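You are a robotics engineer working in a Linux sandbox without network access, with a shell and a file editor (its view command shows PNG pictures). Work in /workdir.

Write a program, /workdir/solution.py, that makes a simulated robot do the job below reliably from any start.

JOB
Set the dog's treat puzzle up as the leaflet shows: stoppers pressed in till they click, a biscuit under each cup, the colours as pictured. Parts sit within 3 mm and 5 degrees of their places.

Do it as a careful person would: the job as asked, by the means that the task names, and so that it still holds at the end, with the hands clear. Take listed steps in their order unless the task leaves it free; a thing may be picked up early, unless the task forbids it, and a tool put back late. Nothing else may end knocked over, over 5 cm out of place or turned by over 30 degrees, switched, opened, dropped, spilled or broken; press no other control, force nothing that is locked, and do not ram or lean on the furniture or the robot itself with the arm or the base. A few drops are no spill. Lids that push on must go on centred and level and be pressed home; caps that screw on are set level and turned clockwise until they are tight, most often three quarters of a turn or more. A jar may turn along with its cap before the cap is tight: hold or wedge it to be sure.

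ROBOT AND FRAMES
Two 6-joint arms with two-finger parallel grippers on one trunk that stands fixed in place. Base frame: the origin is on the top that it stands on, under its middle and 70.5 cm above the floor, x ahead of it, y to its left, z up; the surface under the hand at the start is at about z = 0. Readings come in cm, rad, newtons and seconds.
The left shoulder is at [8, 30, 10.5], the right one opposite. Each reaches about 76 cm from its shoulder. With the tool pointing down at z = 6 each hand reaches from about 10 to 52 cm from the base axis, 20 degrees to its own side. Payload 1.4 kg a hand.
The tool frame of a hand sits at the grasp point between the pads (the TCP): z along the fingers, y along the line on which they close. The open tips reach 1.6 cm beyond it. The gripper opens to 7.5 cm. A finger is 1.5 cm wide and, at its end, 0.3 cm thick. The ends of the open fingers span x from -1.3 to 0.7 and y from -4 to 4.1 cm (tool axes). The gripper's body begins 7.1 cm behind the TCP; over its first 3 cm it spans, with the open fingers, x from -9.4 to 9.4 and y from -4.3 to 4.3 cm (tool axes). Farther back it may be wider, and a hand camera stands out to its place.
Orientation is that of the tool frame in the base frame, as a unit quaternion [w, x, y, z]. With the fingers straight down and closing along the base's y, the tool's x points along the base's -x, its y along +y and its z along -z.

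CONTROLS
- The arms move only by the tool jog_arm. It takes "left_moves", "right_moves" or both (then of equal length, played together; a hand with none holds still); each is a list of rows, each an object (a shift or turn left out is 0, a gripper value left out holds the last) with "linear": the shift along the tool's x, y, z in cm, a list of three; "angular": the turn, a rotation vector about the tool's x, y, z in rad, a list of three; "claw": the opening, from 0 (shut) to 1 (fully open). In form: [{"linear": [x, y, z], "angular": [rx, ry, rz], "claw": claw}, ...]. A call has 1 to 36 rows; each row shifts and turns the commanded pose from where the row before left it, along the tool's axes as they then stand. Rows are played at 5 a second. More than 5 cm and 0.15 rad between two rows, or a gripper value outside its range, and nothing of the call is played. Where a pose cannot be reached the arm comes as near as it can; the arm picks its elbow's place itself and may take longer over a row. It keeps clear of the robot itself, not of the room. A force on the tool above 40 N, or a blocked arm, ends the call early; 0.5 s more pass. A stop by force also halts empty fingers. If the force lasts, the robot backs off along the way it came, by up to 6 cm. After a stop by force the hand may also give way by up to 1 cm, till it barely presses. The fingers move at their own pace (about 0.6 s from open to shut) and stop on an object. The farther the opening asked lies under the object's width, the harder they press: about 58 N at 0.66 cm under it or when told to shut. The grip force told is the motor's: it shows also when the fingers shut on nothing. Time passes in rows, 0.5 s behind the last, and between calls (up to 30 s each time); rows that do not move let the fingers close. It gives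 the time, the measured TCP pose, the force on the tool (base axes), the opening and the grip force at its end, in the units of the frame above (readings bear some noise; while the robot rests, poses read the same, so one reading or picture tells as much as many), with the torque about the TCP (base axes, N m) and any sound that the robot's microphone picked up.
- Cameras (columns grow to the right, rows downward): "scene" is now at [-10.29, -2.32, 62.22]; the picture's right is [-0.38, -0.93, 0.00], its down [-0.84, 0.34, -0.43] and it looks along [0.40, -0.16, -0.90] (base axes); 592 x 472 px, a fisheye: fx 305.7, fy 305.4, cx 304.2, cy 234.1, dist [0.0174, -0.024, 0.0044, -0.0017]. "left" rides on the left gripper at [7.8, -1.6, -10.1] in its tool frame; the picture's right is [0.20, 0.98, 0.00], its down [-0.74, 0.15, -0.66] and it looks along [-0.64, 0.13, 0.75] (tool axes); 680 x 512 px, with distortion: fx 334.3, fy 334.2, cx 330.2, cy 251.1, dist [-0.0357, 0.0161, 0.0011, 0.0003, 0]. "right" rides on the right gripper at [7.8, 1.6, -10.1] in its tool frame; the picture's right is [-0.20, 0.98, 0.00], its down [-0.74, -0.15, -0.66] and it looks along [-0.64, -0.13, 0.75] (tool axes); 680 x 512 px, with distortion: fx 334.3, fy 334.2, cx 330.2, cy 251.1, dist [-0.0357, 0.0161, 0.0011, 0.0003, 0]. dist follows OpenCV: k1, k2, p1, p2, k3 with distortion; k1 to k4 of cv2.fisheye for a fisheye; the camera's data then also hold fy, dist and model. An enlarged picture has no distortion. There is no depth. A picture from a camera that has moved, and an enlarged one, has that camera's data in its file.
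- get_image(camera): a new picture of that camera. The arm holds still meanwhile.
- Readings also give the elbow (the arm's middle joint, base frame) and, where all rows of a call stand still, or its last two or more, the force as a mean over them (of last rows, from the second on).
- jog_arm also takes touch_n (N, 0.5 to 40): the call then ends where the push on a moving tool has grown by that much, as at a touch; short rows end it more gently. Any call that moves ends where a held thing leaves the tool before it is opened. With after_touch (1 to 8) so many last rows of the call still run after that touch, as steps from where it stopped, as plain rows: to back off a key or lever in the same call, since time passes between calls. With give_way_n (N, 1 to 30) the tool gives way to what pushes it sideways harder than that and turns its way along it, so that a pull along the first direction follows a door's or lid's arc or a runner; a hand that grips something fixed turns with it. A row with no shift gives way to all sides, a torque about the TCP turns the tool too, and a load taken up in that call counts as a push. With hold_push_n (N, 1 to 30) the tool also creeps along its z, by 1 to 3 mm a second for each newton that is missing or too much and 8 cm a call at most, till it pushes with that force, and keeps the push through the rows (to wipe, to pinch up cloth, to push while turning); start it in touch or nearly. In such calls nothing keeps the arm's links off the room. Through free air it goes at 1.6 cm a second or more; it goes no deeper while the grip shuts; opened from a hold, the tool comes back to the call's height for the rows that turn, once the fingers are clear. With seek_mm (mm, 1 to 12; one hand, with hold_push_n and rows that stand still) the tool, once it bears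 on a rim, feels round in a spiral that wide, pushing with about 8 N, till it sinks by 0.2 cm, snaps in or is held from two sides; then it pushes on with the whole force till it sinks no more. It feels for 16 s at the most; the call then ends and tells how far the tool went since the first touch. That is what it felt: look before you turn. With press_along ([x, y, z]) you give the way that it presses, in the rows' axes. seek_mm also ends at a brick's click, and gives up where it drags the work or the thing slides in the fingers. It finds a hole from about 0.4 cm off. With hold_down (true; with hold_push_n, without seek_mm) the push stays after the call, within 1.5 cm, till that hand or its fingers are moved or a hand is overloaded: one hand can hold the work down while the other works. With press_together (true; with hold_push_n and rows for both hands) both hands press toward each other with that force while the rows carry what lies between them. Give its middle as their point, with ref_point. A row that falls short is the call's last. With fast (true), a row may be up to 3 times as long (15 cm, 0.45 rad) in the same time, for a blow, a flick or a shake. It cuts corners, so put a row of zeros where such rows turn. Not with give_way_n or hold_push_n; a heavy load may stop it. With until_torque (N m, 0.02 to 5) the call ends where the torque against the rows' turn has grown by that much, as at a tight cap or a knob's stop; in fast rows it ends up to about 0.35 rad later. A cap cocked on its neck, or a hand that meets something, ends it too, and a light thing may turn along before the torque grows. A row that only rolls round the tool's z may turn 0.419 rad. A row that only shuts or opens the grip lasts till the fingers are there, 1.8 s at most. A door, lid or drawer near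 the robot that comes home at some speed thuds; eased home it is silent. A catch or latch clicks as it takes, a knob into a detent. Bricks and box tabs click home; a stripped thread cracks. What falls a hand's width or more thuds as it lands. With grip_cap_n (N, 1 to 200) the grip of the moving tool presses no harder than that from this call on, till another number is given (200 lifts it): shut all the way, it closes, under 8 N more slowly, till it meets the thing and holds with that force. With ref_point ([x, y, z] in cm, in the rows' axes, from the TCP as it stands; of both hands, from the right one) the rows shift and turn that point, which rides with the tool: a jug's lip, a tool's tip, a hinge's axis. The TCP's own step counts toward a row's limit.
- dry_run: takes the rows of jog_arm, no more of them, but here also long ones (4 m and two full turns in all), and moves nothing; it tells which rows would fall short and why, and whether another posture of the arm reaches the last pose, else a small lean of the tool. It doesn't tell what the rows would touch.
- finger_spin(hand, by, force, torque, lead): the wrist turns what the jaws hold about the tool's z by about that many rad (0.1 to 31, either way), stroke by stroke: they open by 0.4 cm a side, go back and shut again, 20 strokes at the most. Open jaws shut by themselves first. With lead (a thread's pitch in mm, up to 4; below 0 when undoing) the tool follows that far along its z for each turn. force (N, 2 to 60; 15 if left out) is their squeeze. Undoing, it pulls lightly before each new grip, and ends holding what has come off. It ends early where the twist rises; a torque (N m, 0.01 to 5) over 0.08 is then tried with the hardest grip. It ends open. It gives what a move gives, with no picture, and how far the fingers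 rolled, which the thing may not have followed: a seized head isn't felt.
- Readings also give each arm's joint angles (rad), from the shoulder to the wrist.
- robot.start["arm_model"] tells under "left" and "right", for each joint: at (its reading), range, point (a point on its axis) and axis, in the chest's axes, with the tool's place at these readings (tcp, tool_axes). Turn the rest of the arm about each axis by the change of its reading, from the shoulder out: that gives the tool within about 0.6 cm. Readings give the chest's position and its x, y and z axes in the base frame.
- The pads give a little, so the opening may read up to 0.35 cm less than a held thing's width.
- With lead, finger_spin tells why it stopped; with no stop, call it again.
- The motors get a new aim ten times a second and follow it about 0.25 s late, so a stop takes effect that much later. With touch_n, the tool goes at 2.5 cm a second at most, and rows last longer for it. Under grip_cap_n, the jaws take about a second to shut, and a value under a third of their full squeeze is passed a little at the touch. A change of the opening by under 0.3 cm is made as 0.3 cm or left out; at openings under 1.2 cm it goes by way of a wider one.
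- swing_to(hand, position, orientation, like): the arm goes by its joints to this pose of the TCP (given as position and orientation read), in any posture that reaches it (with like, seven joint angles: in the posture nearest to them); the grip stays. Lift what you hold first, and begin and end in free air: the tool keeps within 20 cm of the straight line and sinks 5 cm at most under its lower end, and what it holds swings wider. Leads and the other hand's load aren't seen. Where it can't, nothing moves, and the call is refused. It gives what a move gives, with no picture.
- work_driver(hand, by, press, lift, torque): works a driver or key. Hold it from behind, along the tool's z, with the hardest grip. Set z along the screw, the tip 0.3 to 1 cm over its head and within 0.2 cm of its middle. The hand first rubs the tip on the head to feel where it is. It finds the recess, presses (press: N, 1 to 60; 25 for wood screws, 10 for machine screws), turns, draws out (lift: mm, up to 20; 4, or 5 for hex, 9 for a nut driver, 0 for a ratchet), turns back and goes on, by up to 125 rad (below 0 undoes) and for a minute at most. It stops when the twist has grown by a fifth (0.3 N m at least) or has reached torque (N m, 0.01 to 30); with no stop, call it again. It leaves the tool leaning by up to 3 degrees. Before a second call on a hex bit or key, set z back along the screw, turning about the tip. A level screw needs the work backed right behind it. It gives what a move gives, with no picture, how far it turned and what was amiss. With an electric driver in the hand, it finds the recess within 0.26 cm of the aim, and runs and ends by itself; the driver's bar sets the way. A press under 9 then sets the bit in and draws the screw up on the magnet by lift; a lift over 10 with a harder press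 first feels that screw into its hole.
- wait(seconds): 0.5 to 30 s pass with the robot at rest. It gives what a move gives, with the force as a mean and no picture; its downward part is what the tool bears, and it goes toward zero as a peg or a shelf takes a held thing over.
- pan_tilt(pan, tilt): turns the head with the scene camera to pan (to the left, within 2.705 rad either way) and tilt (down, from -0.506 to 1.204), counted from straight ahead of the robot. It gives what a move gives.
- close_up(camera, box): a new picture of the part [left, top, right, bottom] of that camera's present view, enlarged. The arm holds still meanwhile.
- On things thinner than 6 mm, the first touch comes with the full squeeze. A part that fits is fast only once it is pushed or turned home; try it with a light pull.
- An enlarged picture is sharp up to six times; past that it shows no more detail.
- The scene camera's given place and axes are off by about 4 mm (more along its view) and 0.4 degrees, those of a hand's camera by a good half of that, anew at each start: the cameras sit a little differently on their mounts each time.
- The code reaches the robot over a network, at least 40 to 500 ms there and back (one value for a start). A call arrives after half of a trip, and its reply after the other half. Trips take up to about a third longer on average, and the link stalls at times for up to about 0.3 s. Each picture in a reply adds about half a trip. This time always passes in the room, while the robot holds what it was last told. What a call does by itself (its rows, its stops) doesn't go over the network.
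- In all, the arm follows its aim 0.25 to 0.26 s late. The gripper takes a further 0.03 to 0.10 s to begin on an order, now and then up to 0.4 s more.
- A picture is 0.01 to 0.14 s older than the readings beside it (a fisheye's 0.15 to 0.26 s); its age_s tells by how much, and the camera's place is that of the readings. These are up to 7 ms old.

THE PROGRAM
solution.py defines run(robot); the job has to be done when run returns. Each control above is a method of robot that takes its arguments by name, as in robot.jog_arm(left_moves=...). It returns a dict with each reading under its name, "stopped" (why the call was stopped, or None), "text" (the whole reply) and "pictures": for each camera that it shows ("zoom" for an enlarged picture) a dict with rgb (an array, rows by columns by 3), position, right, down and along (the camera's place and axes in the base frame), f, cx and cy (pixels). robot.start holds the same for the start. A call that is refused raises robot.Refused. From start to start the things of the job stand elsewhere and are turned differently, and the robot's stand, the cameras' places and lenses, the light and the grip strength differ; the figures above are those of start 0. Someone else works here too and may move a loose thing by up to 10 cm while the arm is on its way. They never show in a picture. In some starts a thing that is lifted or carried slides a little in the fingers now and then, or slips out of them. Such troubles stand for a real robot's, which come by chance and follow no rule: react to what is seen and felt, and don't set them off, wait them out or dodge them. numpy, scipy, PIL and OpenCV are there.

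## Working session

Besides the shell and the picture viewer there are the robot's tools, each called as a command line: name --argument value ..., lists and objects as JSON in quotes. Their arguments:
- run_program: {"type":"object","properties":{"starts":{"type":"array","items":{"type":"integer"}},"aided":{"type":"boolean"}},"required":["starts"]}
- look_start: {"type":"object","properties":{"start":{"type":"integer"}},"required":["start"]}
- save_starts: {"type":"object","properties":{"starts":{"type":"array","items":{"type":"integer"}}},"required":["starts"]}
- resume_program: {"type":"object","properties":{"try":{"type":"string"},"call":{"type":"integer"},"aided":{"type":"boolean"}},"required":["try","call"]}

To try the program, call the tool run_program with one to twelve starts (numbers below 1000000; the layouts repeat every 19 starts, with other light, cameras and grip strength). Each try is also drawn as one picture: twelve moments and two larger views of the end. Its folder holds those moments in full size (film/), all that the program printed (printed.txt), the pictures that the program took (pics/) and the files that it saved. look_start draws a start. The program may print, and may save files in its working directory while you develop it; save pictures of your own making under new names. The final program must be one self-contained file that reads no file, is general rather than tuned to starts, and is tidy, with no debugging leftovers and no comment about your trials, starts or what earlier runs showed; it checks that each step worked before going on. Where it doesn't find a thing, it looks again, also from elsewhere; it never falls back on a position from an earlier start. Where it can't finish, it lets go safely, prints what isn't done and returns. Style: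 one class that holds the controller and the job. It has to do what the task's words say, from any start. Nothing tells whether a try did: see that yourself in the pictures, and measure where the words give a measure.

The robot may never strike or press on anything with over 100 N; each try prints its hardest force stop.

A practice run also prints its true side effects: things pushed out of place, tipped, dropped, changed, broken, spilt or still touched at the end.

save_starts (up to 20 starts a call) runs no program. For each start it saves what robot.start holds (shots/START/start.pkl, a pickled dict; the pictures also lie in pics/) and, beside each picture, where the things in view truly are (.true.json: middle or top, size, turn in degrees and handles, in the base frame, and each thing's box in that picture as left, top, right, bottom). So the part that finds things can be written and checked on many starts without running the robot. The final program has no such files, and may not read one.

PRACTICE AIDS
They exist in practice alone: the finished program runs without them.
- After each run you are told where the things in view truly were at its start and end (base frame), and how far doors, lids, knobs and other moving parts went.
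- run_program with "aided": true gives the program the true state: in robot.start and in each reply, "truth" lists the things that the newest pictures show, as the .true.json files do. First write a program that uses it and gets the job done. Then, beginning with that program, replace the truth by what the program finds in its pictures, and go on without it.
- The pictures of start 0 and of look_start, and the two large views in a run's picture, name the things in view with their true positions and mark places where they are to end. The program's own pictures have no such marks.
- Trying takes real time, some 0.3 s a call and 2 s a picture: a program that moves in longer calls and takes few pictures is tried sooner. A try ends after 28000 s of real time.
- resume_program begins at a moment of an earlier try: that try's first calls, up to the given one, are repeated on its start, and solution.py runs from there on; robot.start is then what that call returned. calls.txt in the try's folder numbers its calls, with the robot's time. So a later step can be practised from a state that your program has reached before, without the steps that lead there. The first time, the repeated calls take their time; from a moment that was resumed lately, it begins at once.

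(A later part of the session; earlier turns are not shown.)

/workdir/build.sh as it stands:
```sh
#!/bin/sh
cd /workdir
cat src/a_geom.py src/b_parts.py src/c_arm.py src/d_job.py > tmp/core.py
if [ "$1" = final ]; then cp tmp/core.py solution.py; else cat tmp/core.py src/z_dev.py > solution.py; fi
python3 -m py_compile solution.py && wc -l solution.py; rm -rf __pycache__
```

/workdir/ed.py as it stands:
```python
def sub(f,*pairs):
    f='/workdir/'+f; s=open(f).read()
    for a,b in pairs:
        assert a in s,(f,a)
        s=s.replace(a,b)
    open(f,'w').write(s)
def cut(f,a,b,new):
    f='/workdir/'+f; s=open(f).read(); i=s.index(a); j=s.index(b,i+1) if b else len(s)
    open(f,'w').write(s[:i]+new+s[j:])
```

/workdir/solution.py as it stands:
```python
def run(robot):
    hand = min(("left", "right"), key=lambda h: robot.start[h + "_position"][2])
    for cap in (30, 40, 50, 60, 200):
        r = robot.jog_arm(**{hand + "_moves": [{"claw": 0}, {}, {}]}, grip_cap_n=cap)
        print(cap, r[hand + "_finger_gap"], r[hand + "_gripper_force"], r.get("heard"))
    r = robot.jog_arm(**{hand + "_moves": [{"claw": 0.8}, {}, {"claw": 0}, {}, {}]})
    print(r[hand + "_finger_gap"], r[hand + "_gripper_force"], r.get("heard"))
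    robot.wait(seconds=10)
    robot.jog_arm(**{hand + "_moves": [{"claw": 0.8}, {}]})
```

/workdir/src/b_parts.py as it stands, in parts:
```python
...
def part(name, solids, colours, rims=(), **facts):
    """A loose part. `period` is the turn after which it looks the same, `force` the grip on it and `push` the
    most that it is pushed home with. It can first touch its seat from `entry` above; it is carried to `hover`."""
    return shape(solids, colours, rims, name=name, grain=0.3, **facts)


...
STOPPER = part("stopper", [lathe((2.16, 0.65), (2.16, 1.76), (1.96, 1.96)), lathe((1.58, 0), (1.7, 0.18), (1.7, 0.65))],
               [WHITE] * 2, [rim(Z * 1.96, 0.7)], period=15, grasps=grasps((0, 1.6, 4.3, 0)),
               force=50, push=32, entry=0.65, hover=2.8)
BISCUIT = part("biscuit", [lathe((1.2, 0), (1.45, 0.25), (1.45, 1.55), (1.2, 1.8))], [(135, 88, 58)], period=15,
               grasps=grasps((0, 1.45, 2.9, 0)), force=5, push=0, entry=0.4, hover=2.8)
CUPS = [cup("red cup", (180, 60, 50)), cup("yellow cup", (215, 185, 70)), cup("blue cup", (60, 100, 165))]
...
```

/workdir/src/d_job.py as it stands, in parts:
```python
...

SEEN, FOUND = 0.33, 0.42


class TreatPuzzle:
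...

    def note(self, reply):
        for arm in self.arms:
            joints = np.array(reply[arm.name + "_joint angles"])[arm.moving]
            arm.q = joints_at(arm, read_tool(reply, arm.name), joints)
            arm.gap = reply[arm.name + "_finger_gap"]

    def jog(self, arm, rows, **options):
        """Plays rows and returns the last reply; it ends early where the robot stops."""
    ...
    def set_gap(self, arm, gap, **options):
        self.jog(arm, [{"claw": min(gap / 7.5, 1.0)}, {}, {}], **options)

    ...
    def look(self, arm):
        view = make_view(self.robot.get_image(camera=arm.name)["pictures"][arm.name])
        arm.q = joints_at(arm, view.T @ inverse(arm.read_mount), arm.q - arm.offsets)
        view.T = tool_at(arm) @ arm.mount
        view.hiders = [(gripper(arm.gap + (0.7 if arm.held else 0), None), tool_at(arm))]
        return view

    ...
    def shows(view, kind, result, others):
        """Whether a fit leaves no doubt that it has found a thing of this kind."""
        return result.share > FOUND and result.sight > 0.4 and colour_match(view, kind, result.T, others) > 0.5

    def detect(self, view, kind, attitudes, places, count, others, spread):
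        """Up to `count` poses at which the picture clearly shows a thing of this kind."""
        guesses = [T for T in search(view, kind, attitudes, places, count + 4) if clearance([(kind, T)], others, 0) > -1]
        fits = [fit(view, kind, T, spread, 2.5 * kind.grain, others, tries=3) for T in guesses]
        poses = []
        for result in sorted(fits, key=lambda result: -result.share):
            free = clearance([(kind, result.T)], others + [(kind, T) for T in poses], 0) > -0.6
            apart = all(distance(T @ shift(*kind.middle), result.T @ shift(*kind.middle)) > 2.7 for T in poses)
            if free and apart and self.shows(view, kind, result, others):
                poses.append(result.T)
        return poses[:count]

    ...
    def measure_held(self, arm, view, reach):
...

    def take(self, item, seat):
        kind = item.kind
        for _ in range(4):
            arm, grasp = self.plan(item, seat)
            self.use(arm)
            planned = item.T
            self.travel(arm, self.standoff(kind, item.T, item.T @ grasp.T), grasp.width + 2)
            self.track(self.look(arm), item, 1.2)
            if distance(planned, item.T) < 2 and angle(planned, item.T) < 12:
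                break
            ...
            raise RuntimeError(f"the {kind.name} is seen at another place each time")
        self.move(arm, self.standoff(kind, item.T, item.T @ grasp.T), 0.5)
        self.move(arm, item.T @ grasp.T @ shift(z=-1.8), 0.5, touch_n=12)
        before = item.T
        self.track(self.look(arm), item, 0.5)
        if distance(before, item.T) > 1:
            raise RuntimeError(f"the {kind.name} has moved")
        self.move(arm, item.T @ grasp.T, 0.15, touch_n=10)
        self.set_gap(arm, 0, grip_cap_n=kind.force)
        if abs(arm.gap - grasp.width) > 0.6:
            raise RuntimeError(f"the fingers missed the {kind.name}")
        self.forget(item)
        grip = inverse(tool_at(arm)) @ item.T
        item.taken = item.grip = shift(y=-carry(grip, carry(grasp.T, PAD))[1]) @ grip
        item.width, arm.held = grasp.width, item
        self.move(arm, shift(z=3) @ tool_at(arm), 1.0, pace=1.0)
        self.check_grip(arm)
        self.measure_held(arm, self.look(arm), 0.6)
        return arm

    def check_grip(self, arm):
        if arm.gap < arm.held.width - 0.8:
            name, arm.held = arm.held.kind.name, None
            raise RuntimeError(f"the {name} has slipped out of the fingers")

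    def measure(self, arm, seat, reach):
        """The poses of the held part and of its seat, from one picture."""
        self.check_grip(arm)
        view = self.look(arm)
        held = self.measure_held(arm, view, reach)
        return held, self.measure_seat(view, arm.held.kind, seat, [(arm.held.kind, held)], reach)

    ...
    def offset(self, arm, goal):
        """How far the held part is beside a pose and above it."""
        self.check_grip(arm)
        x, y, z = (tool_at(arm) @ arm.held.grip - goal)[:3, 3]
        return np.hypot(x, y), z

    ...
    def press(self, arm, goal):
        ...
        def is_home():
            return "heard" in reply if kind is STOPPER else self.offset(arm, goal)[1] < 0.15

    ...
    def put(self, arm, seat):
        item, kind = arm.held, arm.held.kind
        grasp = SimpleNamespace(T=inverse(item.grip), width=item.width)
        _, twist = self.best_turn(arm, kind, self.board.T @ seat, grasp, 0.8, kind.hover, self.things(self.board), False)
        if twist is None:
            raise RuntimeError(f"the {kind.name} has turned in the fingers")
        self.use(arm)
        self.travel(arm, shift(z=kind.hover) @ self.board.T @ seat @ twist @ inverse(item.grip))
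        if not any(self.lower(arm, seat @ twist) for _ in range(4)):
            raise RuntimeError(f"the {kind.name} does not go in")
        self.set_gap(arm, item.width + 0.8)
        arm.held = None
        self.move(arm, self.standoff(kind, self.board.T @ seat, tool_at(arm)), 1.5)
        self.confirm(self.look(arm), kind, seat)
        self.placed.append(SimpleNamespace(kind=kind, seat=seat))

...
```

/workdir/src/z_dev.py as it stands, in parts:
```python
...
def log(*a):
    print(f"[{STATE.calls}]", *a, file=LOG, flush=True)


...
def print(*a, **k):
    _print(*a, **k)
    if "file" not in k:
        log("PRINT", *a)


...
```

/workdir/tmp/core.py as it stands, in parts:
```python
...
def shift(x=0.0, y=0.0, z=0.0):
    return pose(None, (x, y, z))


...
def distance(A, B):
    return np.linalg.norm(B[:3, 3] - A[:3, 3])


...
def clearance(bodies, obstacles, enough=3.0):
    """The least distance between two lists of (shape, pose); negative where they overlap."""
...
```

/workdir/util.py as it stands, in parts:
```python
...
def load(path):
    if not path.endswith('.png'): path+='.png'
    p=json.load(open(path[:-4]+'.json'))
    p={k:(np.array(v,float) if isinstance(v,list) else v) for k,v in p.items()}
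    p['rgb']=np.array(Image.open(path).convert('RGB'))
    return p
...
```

```bash
cd /workdir && cat > tmp/e1.py <<'EOF'
import sys; sys.path.insert(0,'/workdir')
from ed import sub, cut
sub('src/b_parts.py',
 ("force=5, push=0, entry=0.4", "force=None, push=0, entry=0.4"),
 ('''    """A loose part. `period` is the turn after which it looks the same, `force` the grip on it and `push` the
    most that it is pushed home with. It can first touch its seat from `entry` above; it is carried to `hover`."""''',
  '''    """A loose part, which looks the same after a turn by `period`.

    `force` is the grip on it (None if it is brittle) and `push` the most that it is pushed home with.
    It is carried to `hover` above its seat and can first touch the seat from `entry` above.
    """'''))
sub('src/d_job.py',
 ('''            arm.gap = reply[arm.name + "_finger_gap"]
''', '''            arm.gap, arm.squeeze = reply[arm.name + "_finger_gap"], reply[arm.name + "_gripper_force"]
        for arm in self.arms:
            if arm.held and (arm.gap < arm.held.width - 0.8 or arm.squeeze < 1.2):
                name, arm.held = arm.held.kind.name, None
                raise RuntimeError(f"the {name} has slipped out of the fingers")
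'''),
 ('''    def note(self, reply):
''', '''    def note(self, reply):
        """Takes over the arms' readings and checks that the hands still have what they held."""
'''),
 ('''        poses = []
        for result in sorted(fits, key=lambda result: -result.share):
            free = clearance([(kind, result.T)], others + [(kind, T) for T in poses], 0) > -0.6
            apart = all(distance(T @ shift(*kind.middle), result.T @ shift(*kind.middle)) > 2.7 for T in poses)
            if free and apart and self.shows(view, kind, result, others):
                poses.append(result.T)
''', '''        poses, middle = [], shift(*kind.middle)
        for result in sorted(fits, key=lambda result: -result.share):
            known = others + [(kind, T) for T in poses]
            twins = [distance(T @ middle, result.T @ middle) for other, T in known if other is kind]
            free = clearance([(kind, result.T)], known, 0) > -0.6 and min(twins, default=9) > max(2.7, kind.radius / 2)
            if free and self.shows(view, kind, result, others):
                poses.append(result.T)
'''),
 ('''        self.set_gap(arm, 0, grip_cap_n=kind.force)
        if abs(arm.gap - grasp.width) > 0.6:
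''', '''        self.close_on(arm, kind, grasp.width)
        if abs(arm.gap - grasp.width) > 0.6 or arm.squeeze < FELT:
'''),
 ('''        self.check_grip(arm)
        self.measure_held(arm, self.look(arm), 0.6)
''', '''        self.measure_held(arm, self.look(arm), 0.6)
'''),
 ('''    def check_grip(self, arm):
        if arm.gap < arm.held.width - 0.8:
            name, arm.held = arm.held.kind.name, None
            raise RuntimeError(f"the {name} has slipped out of the fingers")

''', ''),
 ('''        self.check_grip(arm)
        view = self.look(arm)
''', '''        view = self.look(arm)
'''),
 ('''        self.check_grip(arm)
        x, y, z =''', '''        x, y, z ='''),
 ('''    def take(self, item, seat):
''', '''    def close_on(self, arm, kind, width):
        """Shuts the fingers on a part.

        Even a capped grip meets a thing with a jolt. So the fingers take only their smallest step onto a
        brittle part, from a millimetre nearer each time, till they feel it.
        """
        if kind.force:
            self.set_gap(arm, 0, grip_cap_n=kind.force)
            return
        for gap in width + np.array([0.25, 0.15, 0.05, -0.05]):
            rows = [row for step in (0.8, 0, -0.19) for row in ({"claw": (gap + step) / 7.5}, {})]
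            self.jog(arm, rows + [{}], grip_cap_n=200)
            if arm.squeeze > FELT:
                return

    def take(self, item, seat):
'''),
 ('SEEN, FOUND = 0.33, 0.42\n', 'SEEN, FOUND = 0.33, 0.42  # how clearly an outline has to show where it is expected, and elsewhere\nFELT = 2.5  # N of grip\n'),
 ('''return "heard" in reply if kind is STOPPER''', '''return "snap" in reply.get("heard", "") if kind is STOPPER'''),
 ('''        self.set_gap(arm, item.width + 0.8)
        arm.held = None
''', '''        arm.held = None
        self.set_gap(arm, item.width + 0.8)
'''),
)
EOF
python3 tmp/e1.py && ./build.sh && grep -h heard runs/022*/log.txt | sed 's/.*gap/gap/' | sort | uniq -c | head -20; python3 - <<'EOF'
import pickle
R=pickle.load(open('/workdir/runs/022_start5/replies.pkl','rb'))
print([(n,r['heard']) for n,_,_,r in R if 'heard' in r])
print({name:sorted(r) for n,name,_,r in R}.get('get_image'))
EOF
```

```text
1445 solution.py
      1 gap 1.85 0.5 heard: crash stopped in row 3 (left hand): the held thing left the tool; the commanded pose is now the measured o KEY:heard KEY:stopped in row 3 (left hand)
      1 gap 4.18 48.2 heard: snap KEY:heard
      1 gap 4.18 49.1 heard: snap KEY:heard
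      1 gap 4.19 49.0 heard: snap KEY:heard
      1 gap 4.19 49.7 heard: snap KEY:heard
[(197, 'snap'), (221, 'snap')]
['stopped', 'taken']
```

run_program --starts '[3,4,6,7,8,9]'

```text
start 3: the program ran to its end; ended at 29 s after 14 calls; force stops 0; side effects: none; picture: runs/040_start3/film.png
truly, at the start (base frame, cm): puzzle board middle [30.3, -8.6, 1.2], turned -89.0 degrees; puzzle upright middle [36.9, -32.7, 7.6], turned -90.0 degrees; puzzle upright middle [36.9, -40.2, 7.6], turned -90.0 degrees; puzzle upright middle [36.9, -47.7, 7.6], turned -90.0 degrees; treat bottle middle [26.9, -34.0, 4.7], turned -90.0 degrees; treat bottle middle [26.9, -46.4, 4.7], turned -90.0 degrees; dog biscuit middle [24.7, 35.0, 1.3], turned -93.0 degrees; hiding cup middle [35.7, 25.5, 3.3], turned -93.0 degrees; dog biscuit middle [24.4, 28.8, 1.3], turned -93.0 degrees; hiding cup middle [35.3, 17.2, 3.3], turned -93.0 degrees; dog biscuit middle [24.1, 22.6, 1.3], turned -93.0 degrees; hiding cup middle [36.1, 33.8, 3.3], turned -93.0 degrees; bottle stopper middle [22.0, 15.1, 1.4], turned -93.0 degrees; bottle stopper middle [29.1, 12.3, 1.4], turned -93.0 degrees; upright tray middle [31.7, -40.2, 1.0], turned -90.0 degrees; treat tray middle [29.6, 23.3, 0.6], turned -93.0 degrees
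truly, at the end (base frame, cm): puzzle board middle [30.3, -8.6, 1.2], turned -89.0 degrees; puzzle upright middle [36.9, -32.7, 7.6], turned -90.0 degrees; puzzle upright middle [36.9, -40.2, 7.6], turned -90.0 degrees; puzzle upright middle [36.9, -47.7, 7.6], turned -90.0 degrees; treat bottle middle [26.9, -34.0, 4.7], turned -90.0 degrees; treat bottle middle [26.9, -46.4, 4.7], turned -90.0 degrees; dog biscuit middle [24.7, 35.0, 1.3], turned -93.0 degrees; hiding cup middle [35.7, 25.5, 3.3], turned -93.0 degrees; dog biscuit middle [24.4, 28.8, 1.3], turned -93.0 degrees; hiding cup middle [35.3, 17.2, 3.3], turned -93.0 degrees; dog biscuit middle [24.1, 22.6, 1.3], turned -93.0 degrees; hiding cup middle [36.1, 33.8, 3.3], turned -93.0 degrees; bottle stopper middle [22.0, 15.1, 1.4], turned -93.0 degrees; bottle stopper middle [29.1, 12.3, 1.4], turned -93.0 degrees; coffee mill middle [29.0, -72.0, 8.3], turned -90.0 degrees; coffee mill drawer middle [26.8, -72.0, 3.2], slid to 0.0 (shut 0.0, open 7.5)
truly, parts that move: coffee mill drawer slides from 0 (shut) to 75 (open) mm: 0 at the start, 0 to 0 on the way, 0 at the end
py", line 1265, in prepare
    cups = self.read_leaflet()
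  File "solution.py", line 953, in read_leaflet
    raise RuntimeError("the leaflet cannot be read")
RuntimeError: the leaflet cannot be read

calls 14 real 37 s, cpu 9 s

start 4: the program ran to its end; ended at 33 s after 14 calls; force stops 0; side effects: none; picture: runs/040_start4/film.png
truly, at the start (base frame, cm): puzzle board middle [30.2, -5.7, 1.2], turned -92.0 degrees; puzzle upright middle [36.5, -28.7, 7.6], turned -93.0 degrees; puzzle upright middle [36.1, -36.2, 7.6], turned -93.0 degrees; puzzle upright middle [35.7, -43.7, 7.6], turned -93.0 degrees; treat bottle middle [26.4, -29.4, 4.7], turned -93.0 degrees; dog biscuit middle [25.8, 40.7, 1.3], turned -93.0 degrees; hiding cup middle [36.8, 31.2, 3.3], turned -93.0 degrees; dog biscuit middle [25.5, 34.5, 1.3], turned -93.0 degrees; hiding cup middle [36.5, 22.9, 3.3], turned -93.0 degrees; dog biscuit middle [25.2, 28.3, 1.3], turned -93.0 degrees; hiding cup middle [37.2, 39.5, 3.3], turned -93.0 degrees; bottle stopper middle [23.2, 20.8, 1.4], turned -93.0 degrees; bottle stopper middle [30.2, 17.9, 1.4], turned -93.0 degrees; treat tray middle [30.7, 28.9, 0.6], turned -93.0 degrees; upright tray middle [30.9, -35.9, 1.0], turned -93.0 degrees; treat puzzle leaflet middle [54.0, 23.0, 13.3], turned -90.0 degrees
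truly, at the end (base frame, cm): puzzle board middle [30.2, -5.7, 1.2], turned -92.0 degrees; puzzle upright middle [36.5, -28.7, 7.6], turned -93.0 degrees; puzzle upright middle [36.1, -36.2, 7.6], turned -93.0 degrees; puzzle upright middle [35.7, -43.7, 7.6], turned -93.0 degrees; treat bottle middle [26.4, -29.4, 4.7], turned -93.0 degrees; treat bottle middle [25.7, -41.9, 4.7], turned -93.0 degrees; dog biscuit middle [25.8, 40.7, 1.3], turned -93.0 degrees; hiding cup middle [36.8, 31.2, 3.3], turned -93.0 degrees; dog biscuit middle [25.5, 34.5, 1.3], turned -93.0 degrees; hiding cup middle [36.5, 22.9, 3.3], turned -93.0 degrees; dog biscuit middle [25.2, 28.3, 1.3], turned -93.0 degrees; hiding cup middle [37.2, 39.5, 3.3], turned -93.0 degrees; bottle stopper middle [23.2, 20.8, 1.4], turned -93.0 degrees; bottle stopper middle [30.2, 17.9, 1.4], turned -93.0 degrees; coffee mill crank middle [29.0, -73.7, 19.8], turned to 0.0 degrees (shut 0.0, open 360.0); coffee mill middle [29.0, -67.0, 8.3], turned -90.0 degrees
truly, parts that move: coffee mill crank turns from 0 (shut) to 360 (open) degrees: 0 at the start, 0 to 0 on the way, 0 at the end; coffee mill drawer slides from 0 (shut) to 75 (open) mm: 0 at the start, 0 to 0 on the way, 0 at the end
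py", line 1265, in prepare
    cups = self.read_leaflet()
  File "solution.py", line 953, in read_leaflet
    raise RuntimeError("the leaflet cannot be read")
RuntimeError: the leaflet cannot be read

calls 14 real 40 s, cpu 10 s

start 6: the program ran to its end; ended at 30 s after 14 calls; force stops 0; side effects: none; picture: runs/040_start6/film.png
truly, at the start (base frame, cm): puzzle board middle [28.8, -9.2, 1.2], turned -88.0 degrees; puzzle upright middle [36.9, -32.7, 7.6], turned -91.0 degrees; puzzle upright middle [36.9, -40.2, 7.6], turned -90.0 degrees; puzzle upright middle [36.9, -47.7, 7.6], turned -90.0 degrees; treat bottle middle [26.9, -34.0, 4.7], turned -90.0 degrees; treat bottle middle [26.9, -46.4, 4.7], turned -90.0 degrees; dog biscuit middle [23.3, 36.5, 1.3], turned -86.0 degrees; hiding cup middle [35.4, 28.2, 3.3], turned -86.0 degrees; dog biscuit middle [23.7, 30.3, 1.3], turned -86.0 degrees; hiding cup middle [35.9, 19.9, 3.3], turned -86.0 degrees; dog biscuit middle [24.1, 24.1, 1.3], turned -86.0 degrees; hiding cup middle [34.9, 36.5, 3.3], turned -86.0 degrees; bottle stopper middle [22.9, 16.4, 1.4], turned -86.0 degrees; bottle stopper middle [30.3, 14.4, 1.4], turned -86.0 degrees; treat tray middle [29.6, 25.3, 0.6], turned -86.0 degrees; treat puzzle leaflet middle [54.0, 20.0, 13.3], turned -90.0 degrees
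truly, at the end (base frame, cm): puzzle board middle [28.8, -9.2, 1.2], turned -88.0 degrees; puzzle upright middle [36.9, -32.7, 7.6], turned -91.0 degrees; puzzle upright middle [36.9, -40.2, 7.6], turned -90.0 degrees; puzzle upright middle [36.9, -47.7, 7.6], turned -90.0 degrees; treat bottle middle [26.9, -34.0, 4.7], turned -90.0 degrees; treat bottle middle [26.9, -46.4, 4.7], turned -90.0 degrees; dog biscuit middle [23.3, 36.5, 1.3], turned -86.0 degrees; hiding cup middle [35.4, 28.2, 3.3], turned -86.0 degrees; dog biscuit middle [23.7, 30.3, 1.3], turned -86.0 degrees; hiding cup middle [35.9, 19.9, 3.3], turned -86.0 degrees; dog biscuit middle [24.1, 24.1, 1.3], turned -86.0 degrees; hiding cup middle [34.9, 36.5, 3.3], turned -86.0 degrees; bottle stopper middle [22.9, 16.4, 1.4], turned -86.0 degrees; bottle stopper middle [30.3, 14.4, 1.4], turned -86.0 degrees; coffee mill middle [29.0, -72.0, 8.3], turned -90.0 degrees; coffee mill drawer middle [26.8, -72.0, 3.2], slid to 0.0 (shut 0.0, open 7.5)
truly, parts that move: coffee mill drawer slides from 0 (shut) to 75 (open) mm: 0 at the start, 0 to 0 on the way, 0 at the end
py", line 1265, in prepare
    cups = self.read_leaflet()
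  File "solution.py", line 953, in read_leaflet
    raise RuntimeError("the leaflet cannot be read")
RuntimeError: the leaflet cannot be read

calls 14 real 37 s, cpu 9 s

start 7: the program ran to its end; ended at 34 s after 14 calls; force stops 0; side effects: none; picture: runs/040_start7/film.png
truly, at the start (base frame, cm): puzzle board middle [30.3, -13.0, 1.2], turned -94.0 degrees; puzzle upright middle [36.7, -37.8, 7.6], turned -91.0 degrees; puzzle upright middle [36.6, -45.3, 7.6], turned -91.0 degrees; puzzle upright middle [36.4, -52.8, 7.6], turned -91.0 degrees; treat bottle middle [26.7, -38.9, 4.7], turned -91.0 degrees; treat bottle middle [26.4, -51.3, 4.7], turned -91.0 degrees; dog biscuit middle [25.5, 31.3, 1.3], turned -90.0 degrees; hiding cup middle [37.0, 22.3, 3.3], turned -90.0 degrees; dog biscuit middle [25.5, 25.1, 1.3], turned -90.0 degrees; hiding cup middle [36.9, 14.0, 3.3], turned -90.0 degrees; dog biscuit middle [25.4, 18.9, 1.3], turned -90.0 degrees; hiding cup middle [37.0, 30.6, 3.3], turned -90.0 degrees; bottle stopper middle [23.7, 11.3, 1.4], turned -90.0 degrees; bottle stopper middle [30.9, 8.8, 1.4], turned -90.0 degrees; upright tray middle [31.4, -45.2, 1.0], turned -91.0 degrees; treat tray middle [31.0, 19.8, 0.6], turned -90.0 degrees
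truly, at the end (base frame, cm): puzzle board middle [30.3, -13.0, 1.2], turned -94.0 degrees; puzzle upright middle [36.7, -37.8, 7.6], turned -91.0 degrees; puzzle upright middle [36.6, -45.3, 7.6], turned -91.0 degrees; puzzle upright middle [36.4, -52.8, 7.6], turned -91.0 degrees; treat bottle middle [26.7, -38.9, 4.7], turned -91.0 degrees; treat bottle middle [26.4, -51.3, 4.7], turned -91.0 degrees; dog biscuit middle [25.5, 31.3, 1.3], turned -90.0 degrees; hiding cup middle [37.0, 22.3, 3.3], turned -90.0 degrees; dog biscuit middle [25.5, 25.1, 1.3], turned -90.0 degrees; hiding cup middle [36.9, 14.0, 3.3], turned -90.0 degrees; dog biscuit middle [25.4, 18.9, 1.3], turned -90.0 degrees; hiding cup middle [37.0, 30.6, 3.3], turned -90.0 degrees; bottle stopper middle [23.7, 11.3, 1.4], turned -90.0 degrees; bottle stopper middle [30.9, 8.8, 1.4], turned -90.0 degrees; upright tray middle [31.4, -45.2, 1.0], turned -91.0 degrees; coffee mill middle [29.0, -77.0, 8.3], turned -90.0 degrees
py", line 1265, in prepare
    cups = self.read_leaflet()
  File "solution.py", line 953, in read_leaflet
    raise RuntimeError("the leaflet cannot be read")
RuntimeError: the leaflet cannot be read

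calls 14 real 40 s, cpu 9 s

start 8: the program ran to its end; ended at 33 s after 14 calls; force stops 0; side effects: none; picture: runs/040_start8/film.png
truly, at the start (base frame, cm): puzzle board middle [30.8, -9.7, 1.2], turned -89.0 degrees; puzzle upright middle [35.6, -33.3, 7.6], turned -87.0 degrees; puzzle upright middle [35.9, -40.8, 7.6], turned -87.0 degrees; puzzle upright middle [36.3, -48.3, 7.6], turned -87.0 degrees; treat bottle middle [25.6, -35.1, 4.7], turned -87.0 degrees; treat bottle middle [26.2, -47.5, 4.7], turned -87.0 degrees; dog biscuit middle [23.8, 36.0, 1.3], turned -87.0 degrees; hiding cup middle [35.8, 27.6, 3.3], turned -87.0 degrees; dog biscuit middle [24.2, 29.8, 1.3], turned -87.0 degrees; hiding cup middle [36.3, 19.3, 3.3], turned -87.0 degrees; dog biscuit middle [24.5, 23.6, 1.3], turned -87.0 degrees; hiding cup middle [35.4, 35.9, 3.3], turned -87.0 degrees; bottle stopper middle [23.3, 15.9, 1.4], turned -87.0 degrees; bottle stopper middle [30.6, 13.8, 1.4], turned -87.0 degrees; treat tray middle [30.0, 24.8, 0.6], turned -87.0 degrees; upright tray middle [30.7, -41.1, 1.0], turned -87.0 degrees
truly, at the end (base frame, cm): puzzle board middle [30.8, -9.7, 1.2], turned -89.0 degrees; puzzle upright middle [35.6, -33.3, 7.6], turned -87.0 degrees; puzzle upright middle [35.9, -40.8, 7.6], turned -87.0 degrees; puzzle upright middle [36.3, -48.3, 7.6], turned -87.0 degrees; treat bottle middle [25.6, -35.1, 4.7], turned -87.0 degrees; treat bottle middle [26.2, -47.5, 4.7], turned -87.0 degrees; dog biscuit middle [23.8, 36.0, 1.3], turned -87.0 degrees; hiding cup middle [35.8, 27.6, 3.3], turned -87.0 degrees; dog biscuit middle [24.2, 29.8, 1.3], turned -87.0 degrees; hiding cup middle [36.3, 19.3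, 3.3], turned -87.0 degrees; dog biscuit middle [24.5, 23.6, 1.3], turned -87.0 degrees; hiding cup middle [35.4, 35.9, 3.3], turned -87.0 degrees; bottle stopper middle [23.3, 15.9, 1.4], turned -87.0 degrees; bottle stopper middle [30.6, 13.8, 1.4], turned -87.0 degrees; upright tray middle [30.7, -41.1, 1.0], turned -87.0 degrees; coffee mill middle [29.0, -72.0, 8.3], turned -90.0 degrees
py", line 1265, in prepare
    cups = self.read_leaflet()
  File "solution.py", line 953, in read_leaflet
    raise RuntimeError("the leaflet cannot be read")
RuntimeError: the leaflet cannot be read

calls 14 real 37 s, cpu 9 s

start 9: the program ran to its end; ended at 28 s after 14 calls; force stops 0; side effects: none; picture: runs/040_start9/film.png
truly, at the start (base frame, cm): puzzle board middle [30.4, -9.1, 1.2], turned -89.0 degrees; puzzle upright middle [36.9, -32.7, 7.6], turned -90.0 degrees; puzzle upright middle [36.9, -40.2, 7.6], turned -90.0 degrees; puzzle upright middle [36.9, -47.7, 7.6], turned -90.0 degrees; treat bottle middle [26.9, -34.0, 4.7], turned -90.0 degrees; treat bottle middle [26.9, -46.4, 4.7], turned -90.0 degrees; dog biscuit middle [25.3, 34.8, 1.3], turned -90.0 degrees; hiding cup middle [36.9, 25.9, 3.3], turned -90.0 degrees; dog biscuit middle [25.3, 28.6, 1.3], turned -90.0 degrees; hiding cup middle [36.9, 17.6, 3.3], turned -90.0 degrees; dog biscuit middle [25.4, 22.4, 1.3], turned -90.0 degrees; hiding cup middle [36.8, 34.2, 3.3], turned -90.0 degrees; bottle stopper middle [23.8, 14.8, 1.4], turned -90.0 degrees; bottle stopper middle [31.0, 12.3, 1.4], turned -90.0 degrees; upright tray middle [31.7, -40.2, 1.0], turned -90.0 degrees; treat tray middle [30.9, 23.3, 0.6], turned -90.0 degrees
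truly, at the end (base frame, cm): puzzle board middle [30.4, -9.1, 1.2], turned -89.0 degrees; puzzle upright middle [36.9, -32.7, 7.6], turned -90.0 degrees; puzzle upright middle [36.9, -40.2, 7.6], turned -90.0 degrees; puzzle upright middle [36.9, -47.7, 7.6], turned -90.0 degrees; treat bottle middle [26.9, -34.0, 4.7], turned -90.0 degrees; treat bottle middle [26.9, -46.4, 4.7], turned -90.0 degrees; dog biscuit middle [25.3, 34.8, 1.3], turned -90.0 degrees; hiding cup middle [36.9, 25.9, 3.3], turned -90.0 degrees; dog biscuit middle [25.3, 28.6, 1.3], turned -90.0 degrees; hiding cup middle [36.9, 17.6, 3.3], turned -90.0 degrees; dog biscuit middle [25.4, 22.4, 1.3], turned -90.0 degrees; hiding cup middle [36.8, 34.2, 3.3], turned -90.0 degrees; bottle stopper middle [23.8, 14.8, 1.4], turned -90.0 degrees; bottle stopper middle [31.0, 12.3, 1.4], turned -90.0 degrees; coffee mill middle [29.0, -72.0, 8.3], turned -90.0 degrees; coffee mill drawer middle [26.8, -72.0, 3.2], slid to 0.0 (shut 0.0, open 7.5)
truly, parts that move: coffee mill drawer slides from 0 (shut) to 75 (open) mm: 0 at the start, 0 to 0 on the way, 0 at the end
py", line 1265, in prepare
    cups = self.read_leaflet()
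  File "solution.py", line 953, in read_leaflet
    raise RuntimeError("the leaflet cannot be read")
RuntimeError: the leaflet cannot be read

calls 14 real 37 s, cpu 9 s
```

```bash
cd /workdir && python3 - <<'EOF'
from ed import sub
sub('src/d_job.py',
 ('''            free = clearance([(kind, result.T)], known, 0) > -0.6 and min(twins, default=9) > max(2.7, kind.radius / 2)
            if free and self.shows(view, kind, result, others):
''','''            apart = all(gap > max(2.7, kind.radius / 2) for gap in twins)
            if apart and clearance([(kind, result.T)], known, 0) > -0.6 and self.shows(view, kind, result, others):
'''))
EOF
./build.sh; cat > sm.sh <<'EOF'
#!/bin/bash
# sm.sh RUN : summary of all tries of a run
for d in /workdir/runs/$1*; do
 echo "== $(basename $d) steps $(grep -c STEP $d/log.txt) confirms $(grep -c CONFIRM $d/log.txt)"
 grep -E "PRINT|heard: [^s]|stopped in|Error" $d/log.txt | sed 's/ *\]/]/g; s/\[ */[/g; s/  */ /g; s/KEY.*//' | cut -c1-${W:-200}
 grep CONFIRM $d/log.txt | sed 's/\[ */[/g' | python3 -c "
import sys,re,numpy as np
for l in sys.stdin:
    v=np.array(l.split('[')[2].split(']')[0].split(),float)
    if np.abs(v[:3]).max()>0.25 or np.abs(v[3:]).max()>2.5: print(l.strip())"
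 grep MEASURE $d/log.txt | python3 -c "
import sys,re,numpy as np
for l in sys.stdin:
    v=np.array(l.split('grip [')[1].split(']')[0].split(),float)
    if np.abs(v[:3]).max()>0.45 or np.abs(v[3:]).max()>4: print(l.split(' off')[0],'grip',v)"
done
EOF
chmod +x sm.sh; ./sm.sh 022_start[35]
```

```text
1445 solution.py
== 022_start3 steps 10 confirms 9
[59] PRINT Setback: the upright is not where it was
[115] jog right 5 {'touch_n': 6} t 251.7 P [35.5, -17.03, 12.16] F [-0.1, 0.2, 0.4] gap 1.51 56.5 stopped in row 4 (right hand): the force on the tool changed by as much as was asked; the commanded 
[257] jog left 3 {'grip_cap_n': 5} t 512.9 P [23.95, 28.65, 2.49] F [0.9, -0.2, -0.2] gap 1.85 0.5 heard: crash stopped in row 3 (left hand): the held thing left the tool; the commanded pose is now th
[257] PRINT Setback: the fingers missed the biscuit
[302] PRINT Setback: no biscuit is to be seen
[325] PRINT Setback: no biscuit is to be seen
[348] PRINT Setback: no biscuit is to be seen
 raise RuntimeError(f"the {kind.name} could not be put in its place")
RuntimeError: the biscuit could not be put in its place
[348] PRINT ~~~~~~~~~~~~~~^^^^^^^^^^^^
 raise RuntimeError(f"the {kind.name} could not be put in its place")
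RuntimeError: the biscuit could not be put in its place
[348] PRINT calls 348 real 850 s, cpu 122 s
[57] CONFIRM upright [-0.5   0.02 -0.02 -0.23 -0.66 -0.83]
[124] CONFIRM upright [0.08 -0.   -0.33 -0.04 -1.27 -0.1 ]
[49] MEASURE upright grip [ 0.56 -0.02 -0.41  0.14  0.8   0.06]
[51] MEASURE upright grip [ 0.56 -0.02 -0.42  0.16  0.78  0.11]
== 022_start5 steps 13 confirms 13
[62] PRINT Setback: the upright is not where it was
[92] jog right 5 {'touch_n': 6} t 234.6 P [35.45, -10.01, 12.63] F [-1.1, -0.3, 0.0] gap 1.52 56.2 stopped in row 5 (right hand): the force on the tool changed by as much as was asked; the commanded 
[354] PRINT calls 354 real 832 s, cpu 125 s
[270] CONFIRM biscuit [-0.27 -0.02 -0.06 -0.13  0.5  -0.  ]
```

run_program --starts '[4]'

```text
start 4: the program ran to its end; ended at 741 s after 358 calls; force stops 0; side effects: none; picture: runs/041_start4/film.png
truly, at the start (base frame, cm): puzzle board middle [30.2, -5.7, 1.2], turned -92.0 degrees; puzzle upright middle [36.5, -28.7, 7.6], turned -93.0 degrees; puzzle upright middle [36.1, -36.2, 7.6], turned -93.0 degrees; puzzle upright middle [35.7, -43.7, 7.6], turned -93.0 degrees; treat bottle middle [26.4, -29.4, 4.7], turned -93.0 degrees; dog biscuit middle [25.8, 40.7, 1.3], turned -93.0 degrees; hiding cup middle [36.8, 31.2, 3.3], turned -93.0 degrees; dog biscuit middle [25.5, 34.5, 1.3], turned -93.0 degrees; hiding cup middle [36.5, 22.9, 3.3], turned -93.0 degrees; dog biscuit middle [25.2, 28.3, 1.3], turned -93.0 degrees; hiding cup middle [37.2, 39.5, 3.3], turned -93.0 degrees; bottle stopper middle [23.2, 20.8, 1.4], turned -93.0 degrees; bottle stopper middle [30.2, 17.9, 1.4], turned -93.0 degrees; treat tray middle [30.7, 28.9, 0.6], turned -93.0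 degrees; upright tray middle [30.9, -35.9, 1.0], turned -93.0 degrees; treat puzzle leaflet middle [54.0, 23.0, 13.3], turned -90.0 degrees
truly, at the end (base frame, cm): puzzle board middle [30.2, -5.7, 1.2], turned -92.0 degrees; puzzle upright middle [35.5, 2.5, 8.0], turned -92.0 degrees; puzzle upright middle [35.2, -5.8, 8.0], turned -92.0 degrees; puzzle upright middle [34.9, -14.1, 8.0], turned -92.0 degrees; treat bottle middle [35.3, -1.6, 10.8], turned -92.0 degrees; treat bottle middle [35.1, -10.0, 10.8], turned 88.0 degrees; hiding cup middle [25.5, 2.8, 4.7], turned -169.0 degrees; hiding cup middle [25.1, -5.5, 4.7], turned -154.0 degrees; hiding cup middle [25.0, -13.7, 4.7], turned 176.0 degrees; bottle stopper middle [35.1, -10.0, 15.3], turned -94.0 degrees; bottle stopper middle [35.4, -1.6, 15.3], turned -92.0 degrees; coffee mill crank middle [29.0, -73.7, 19.8], turned to 0.0 degrees (shut 0.0, open 360.0); coffee mill drawer middle [26.8, -67.0, 3.2], slid to 0.0 (shut 0.0, open 7.5); coffee mill middle [29.0, -67.0, 8.3], turned -90.0 degrees; upright tray middle [30.9, -35.9, 1.0], turned -93.0 degrees; coffee pad middle [40.0, -57.5, 1.8], turned 0.0 degrees
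truly, parts that move: coffee mill crank turns from 0 (shut) to 360 (open) degrees: 0 at the start, 0 to 0 on the way, 0 at the end; coffee mill drawer slides from 0 (shut) to 75 (open) mm: 0 at the start, 0 to 0 on the way, 0 at the end
calls 358 real 851 s, cpu 109 s
```

```bash
cd /workdir && ./sm.sh 041; grep "grip_cap_n': 200" runs/041*/log.txt | sed 's/  */ /g' | cut -c1-150
```

```text
== 041_start4 steps 13 confirms 13
[296] jog left 3 {'touch_n': 6} t 635.0 P [24.59, -14.11, 8.7] F [-0.2, -0.4, -0.1] gap 2.31 15.3 stopped in row 3 (left hand): the force on the tool changed by as much as was asked; the commanded p 
[358] PRINT calls 358 real 851 s, cpu 109 s
[221] jog left 7 {'grip_cap_n': 200} t 484.6 P [24.69, 28.0, 2.83] F [-0.8, -0.5, -0.5] gap 3.09 0.1
[222] jog left 7 {'grip_cap_n': 200} t 487.2 P [24.69, 27.97, 2.88] F [-0.2, -0.5, -0.1] gap 2.86 3.7
[243] jog left 7 {'grip_cap_n': 200} t 528.6 P [25.0, 34.3, 2.65] F [0.3, 0.0, -0.8] gap 2.89 1.9
[244] jog left 7 {'grip_cap_n': 200} t 531.1 P [25.0, 34.28, 2.65] F [0.0, -0.6, 0.3] gap 2.86 4.5
[265] jog left 7 {'grip_cap_n': 200} t 574.3 P [25.29, 40.95, 2.72] F [0.4, 0.8, 0.2] gap 2.89 1.1
[266] jog left 7 {'grip_cap_n': 200} t 576.7 P [25.29, 40.95, 2.72] F [0.3, -0.8, 0.4] gap 2.86 4.0
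```

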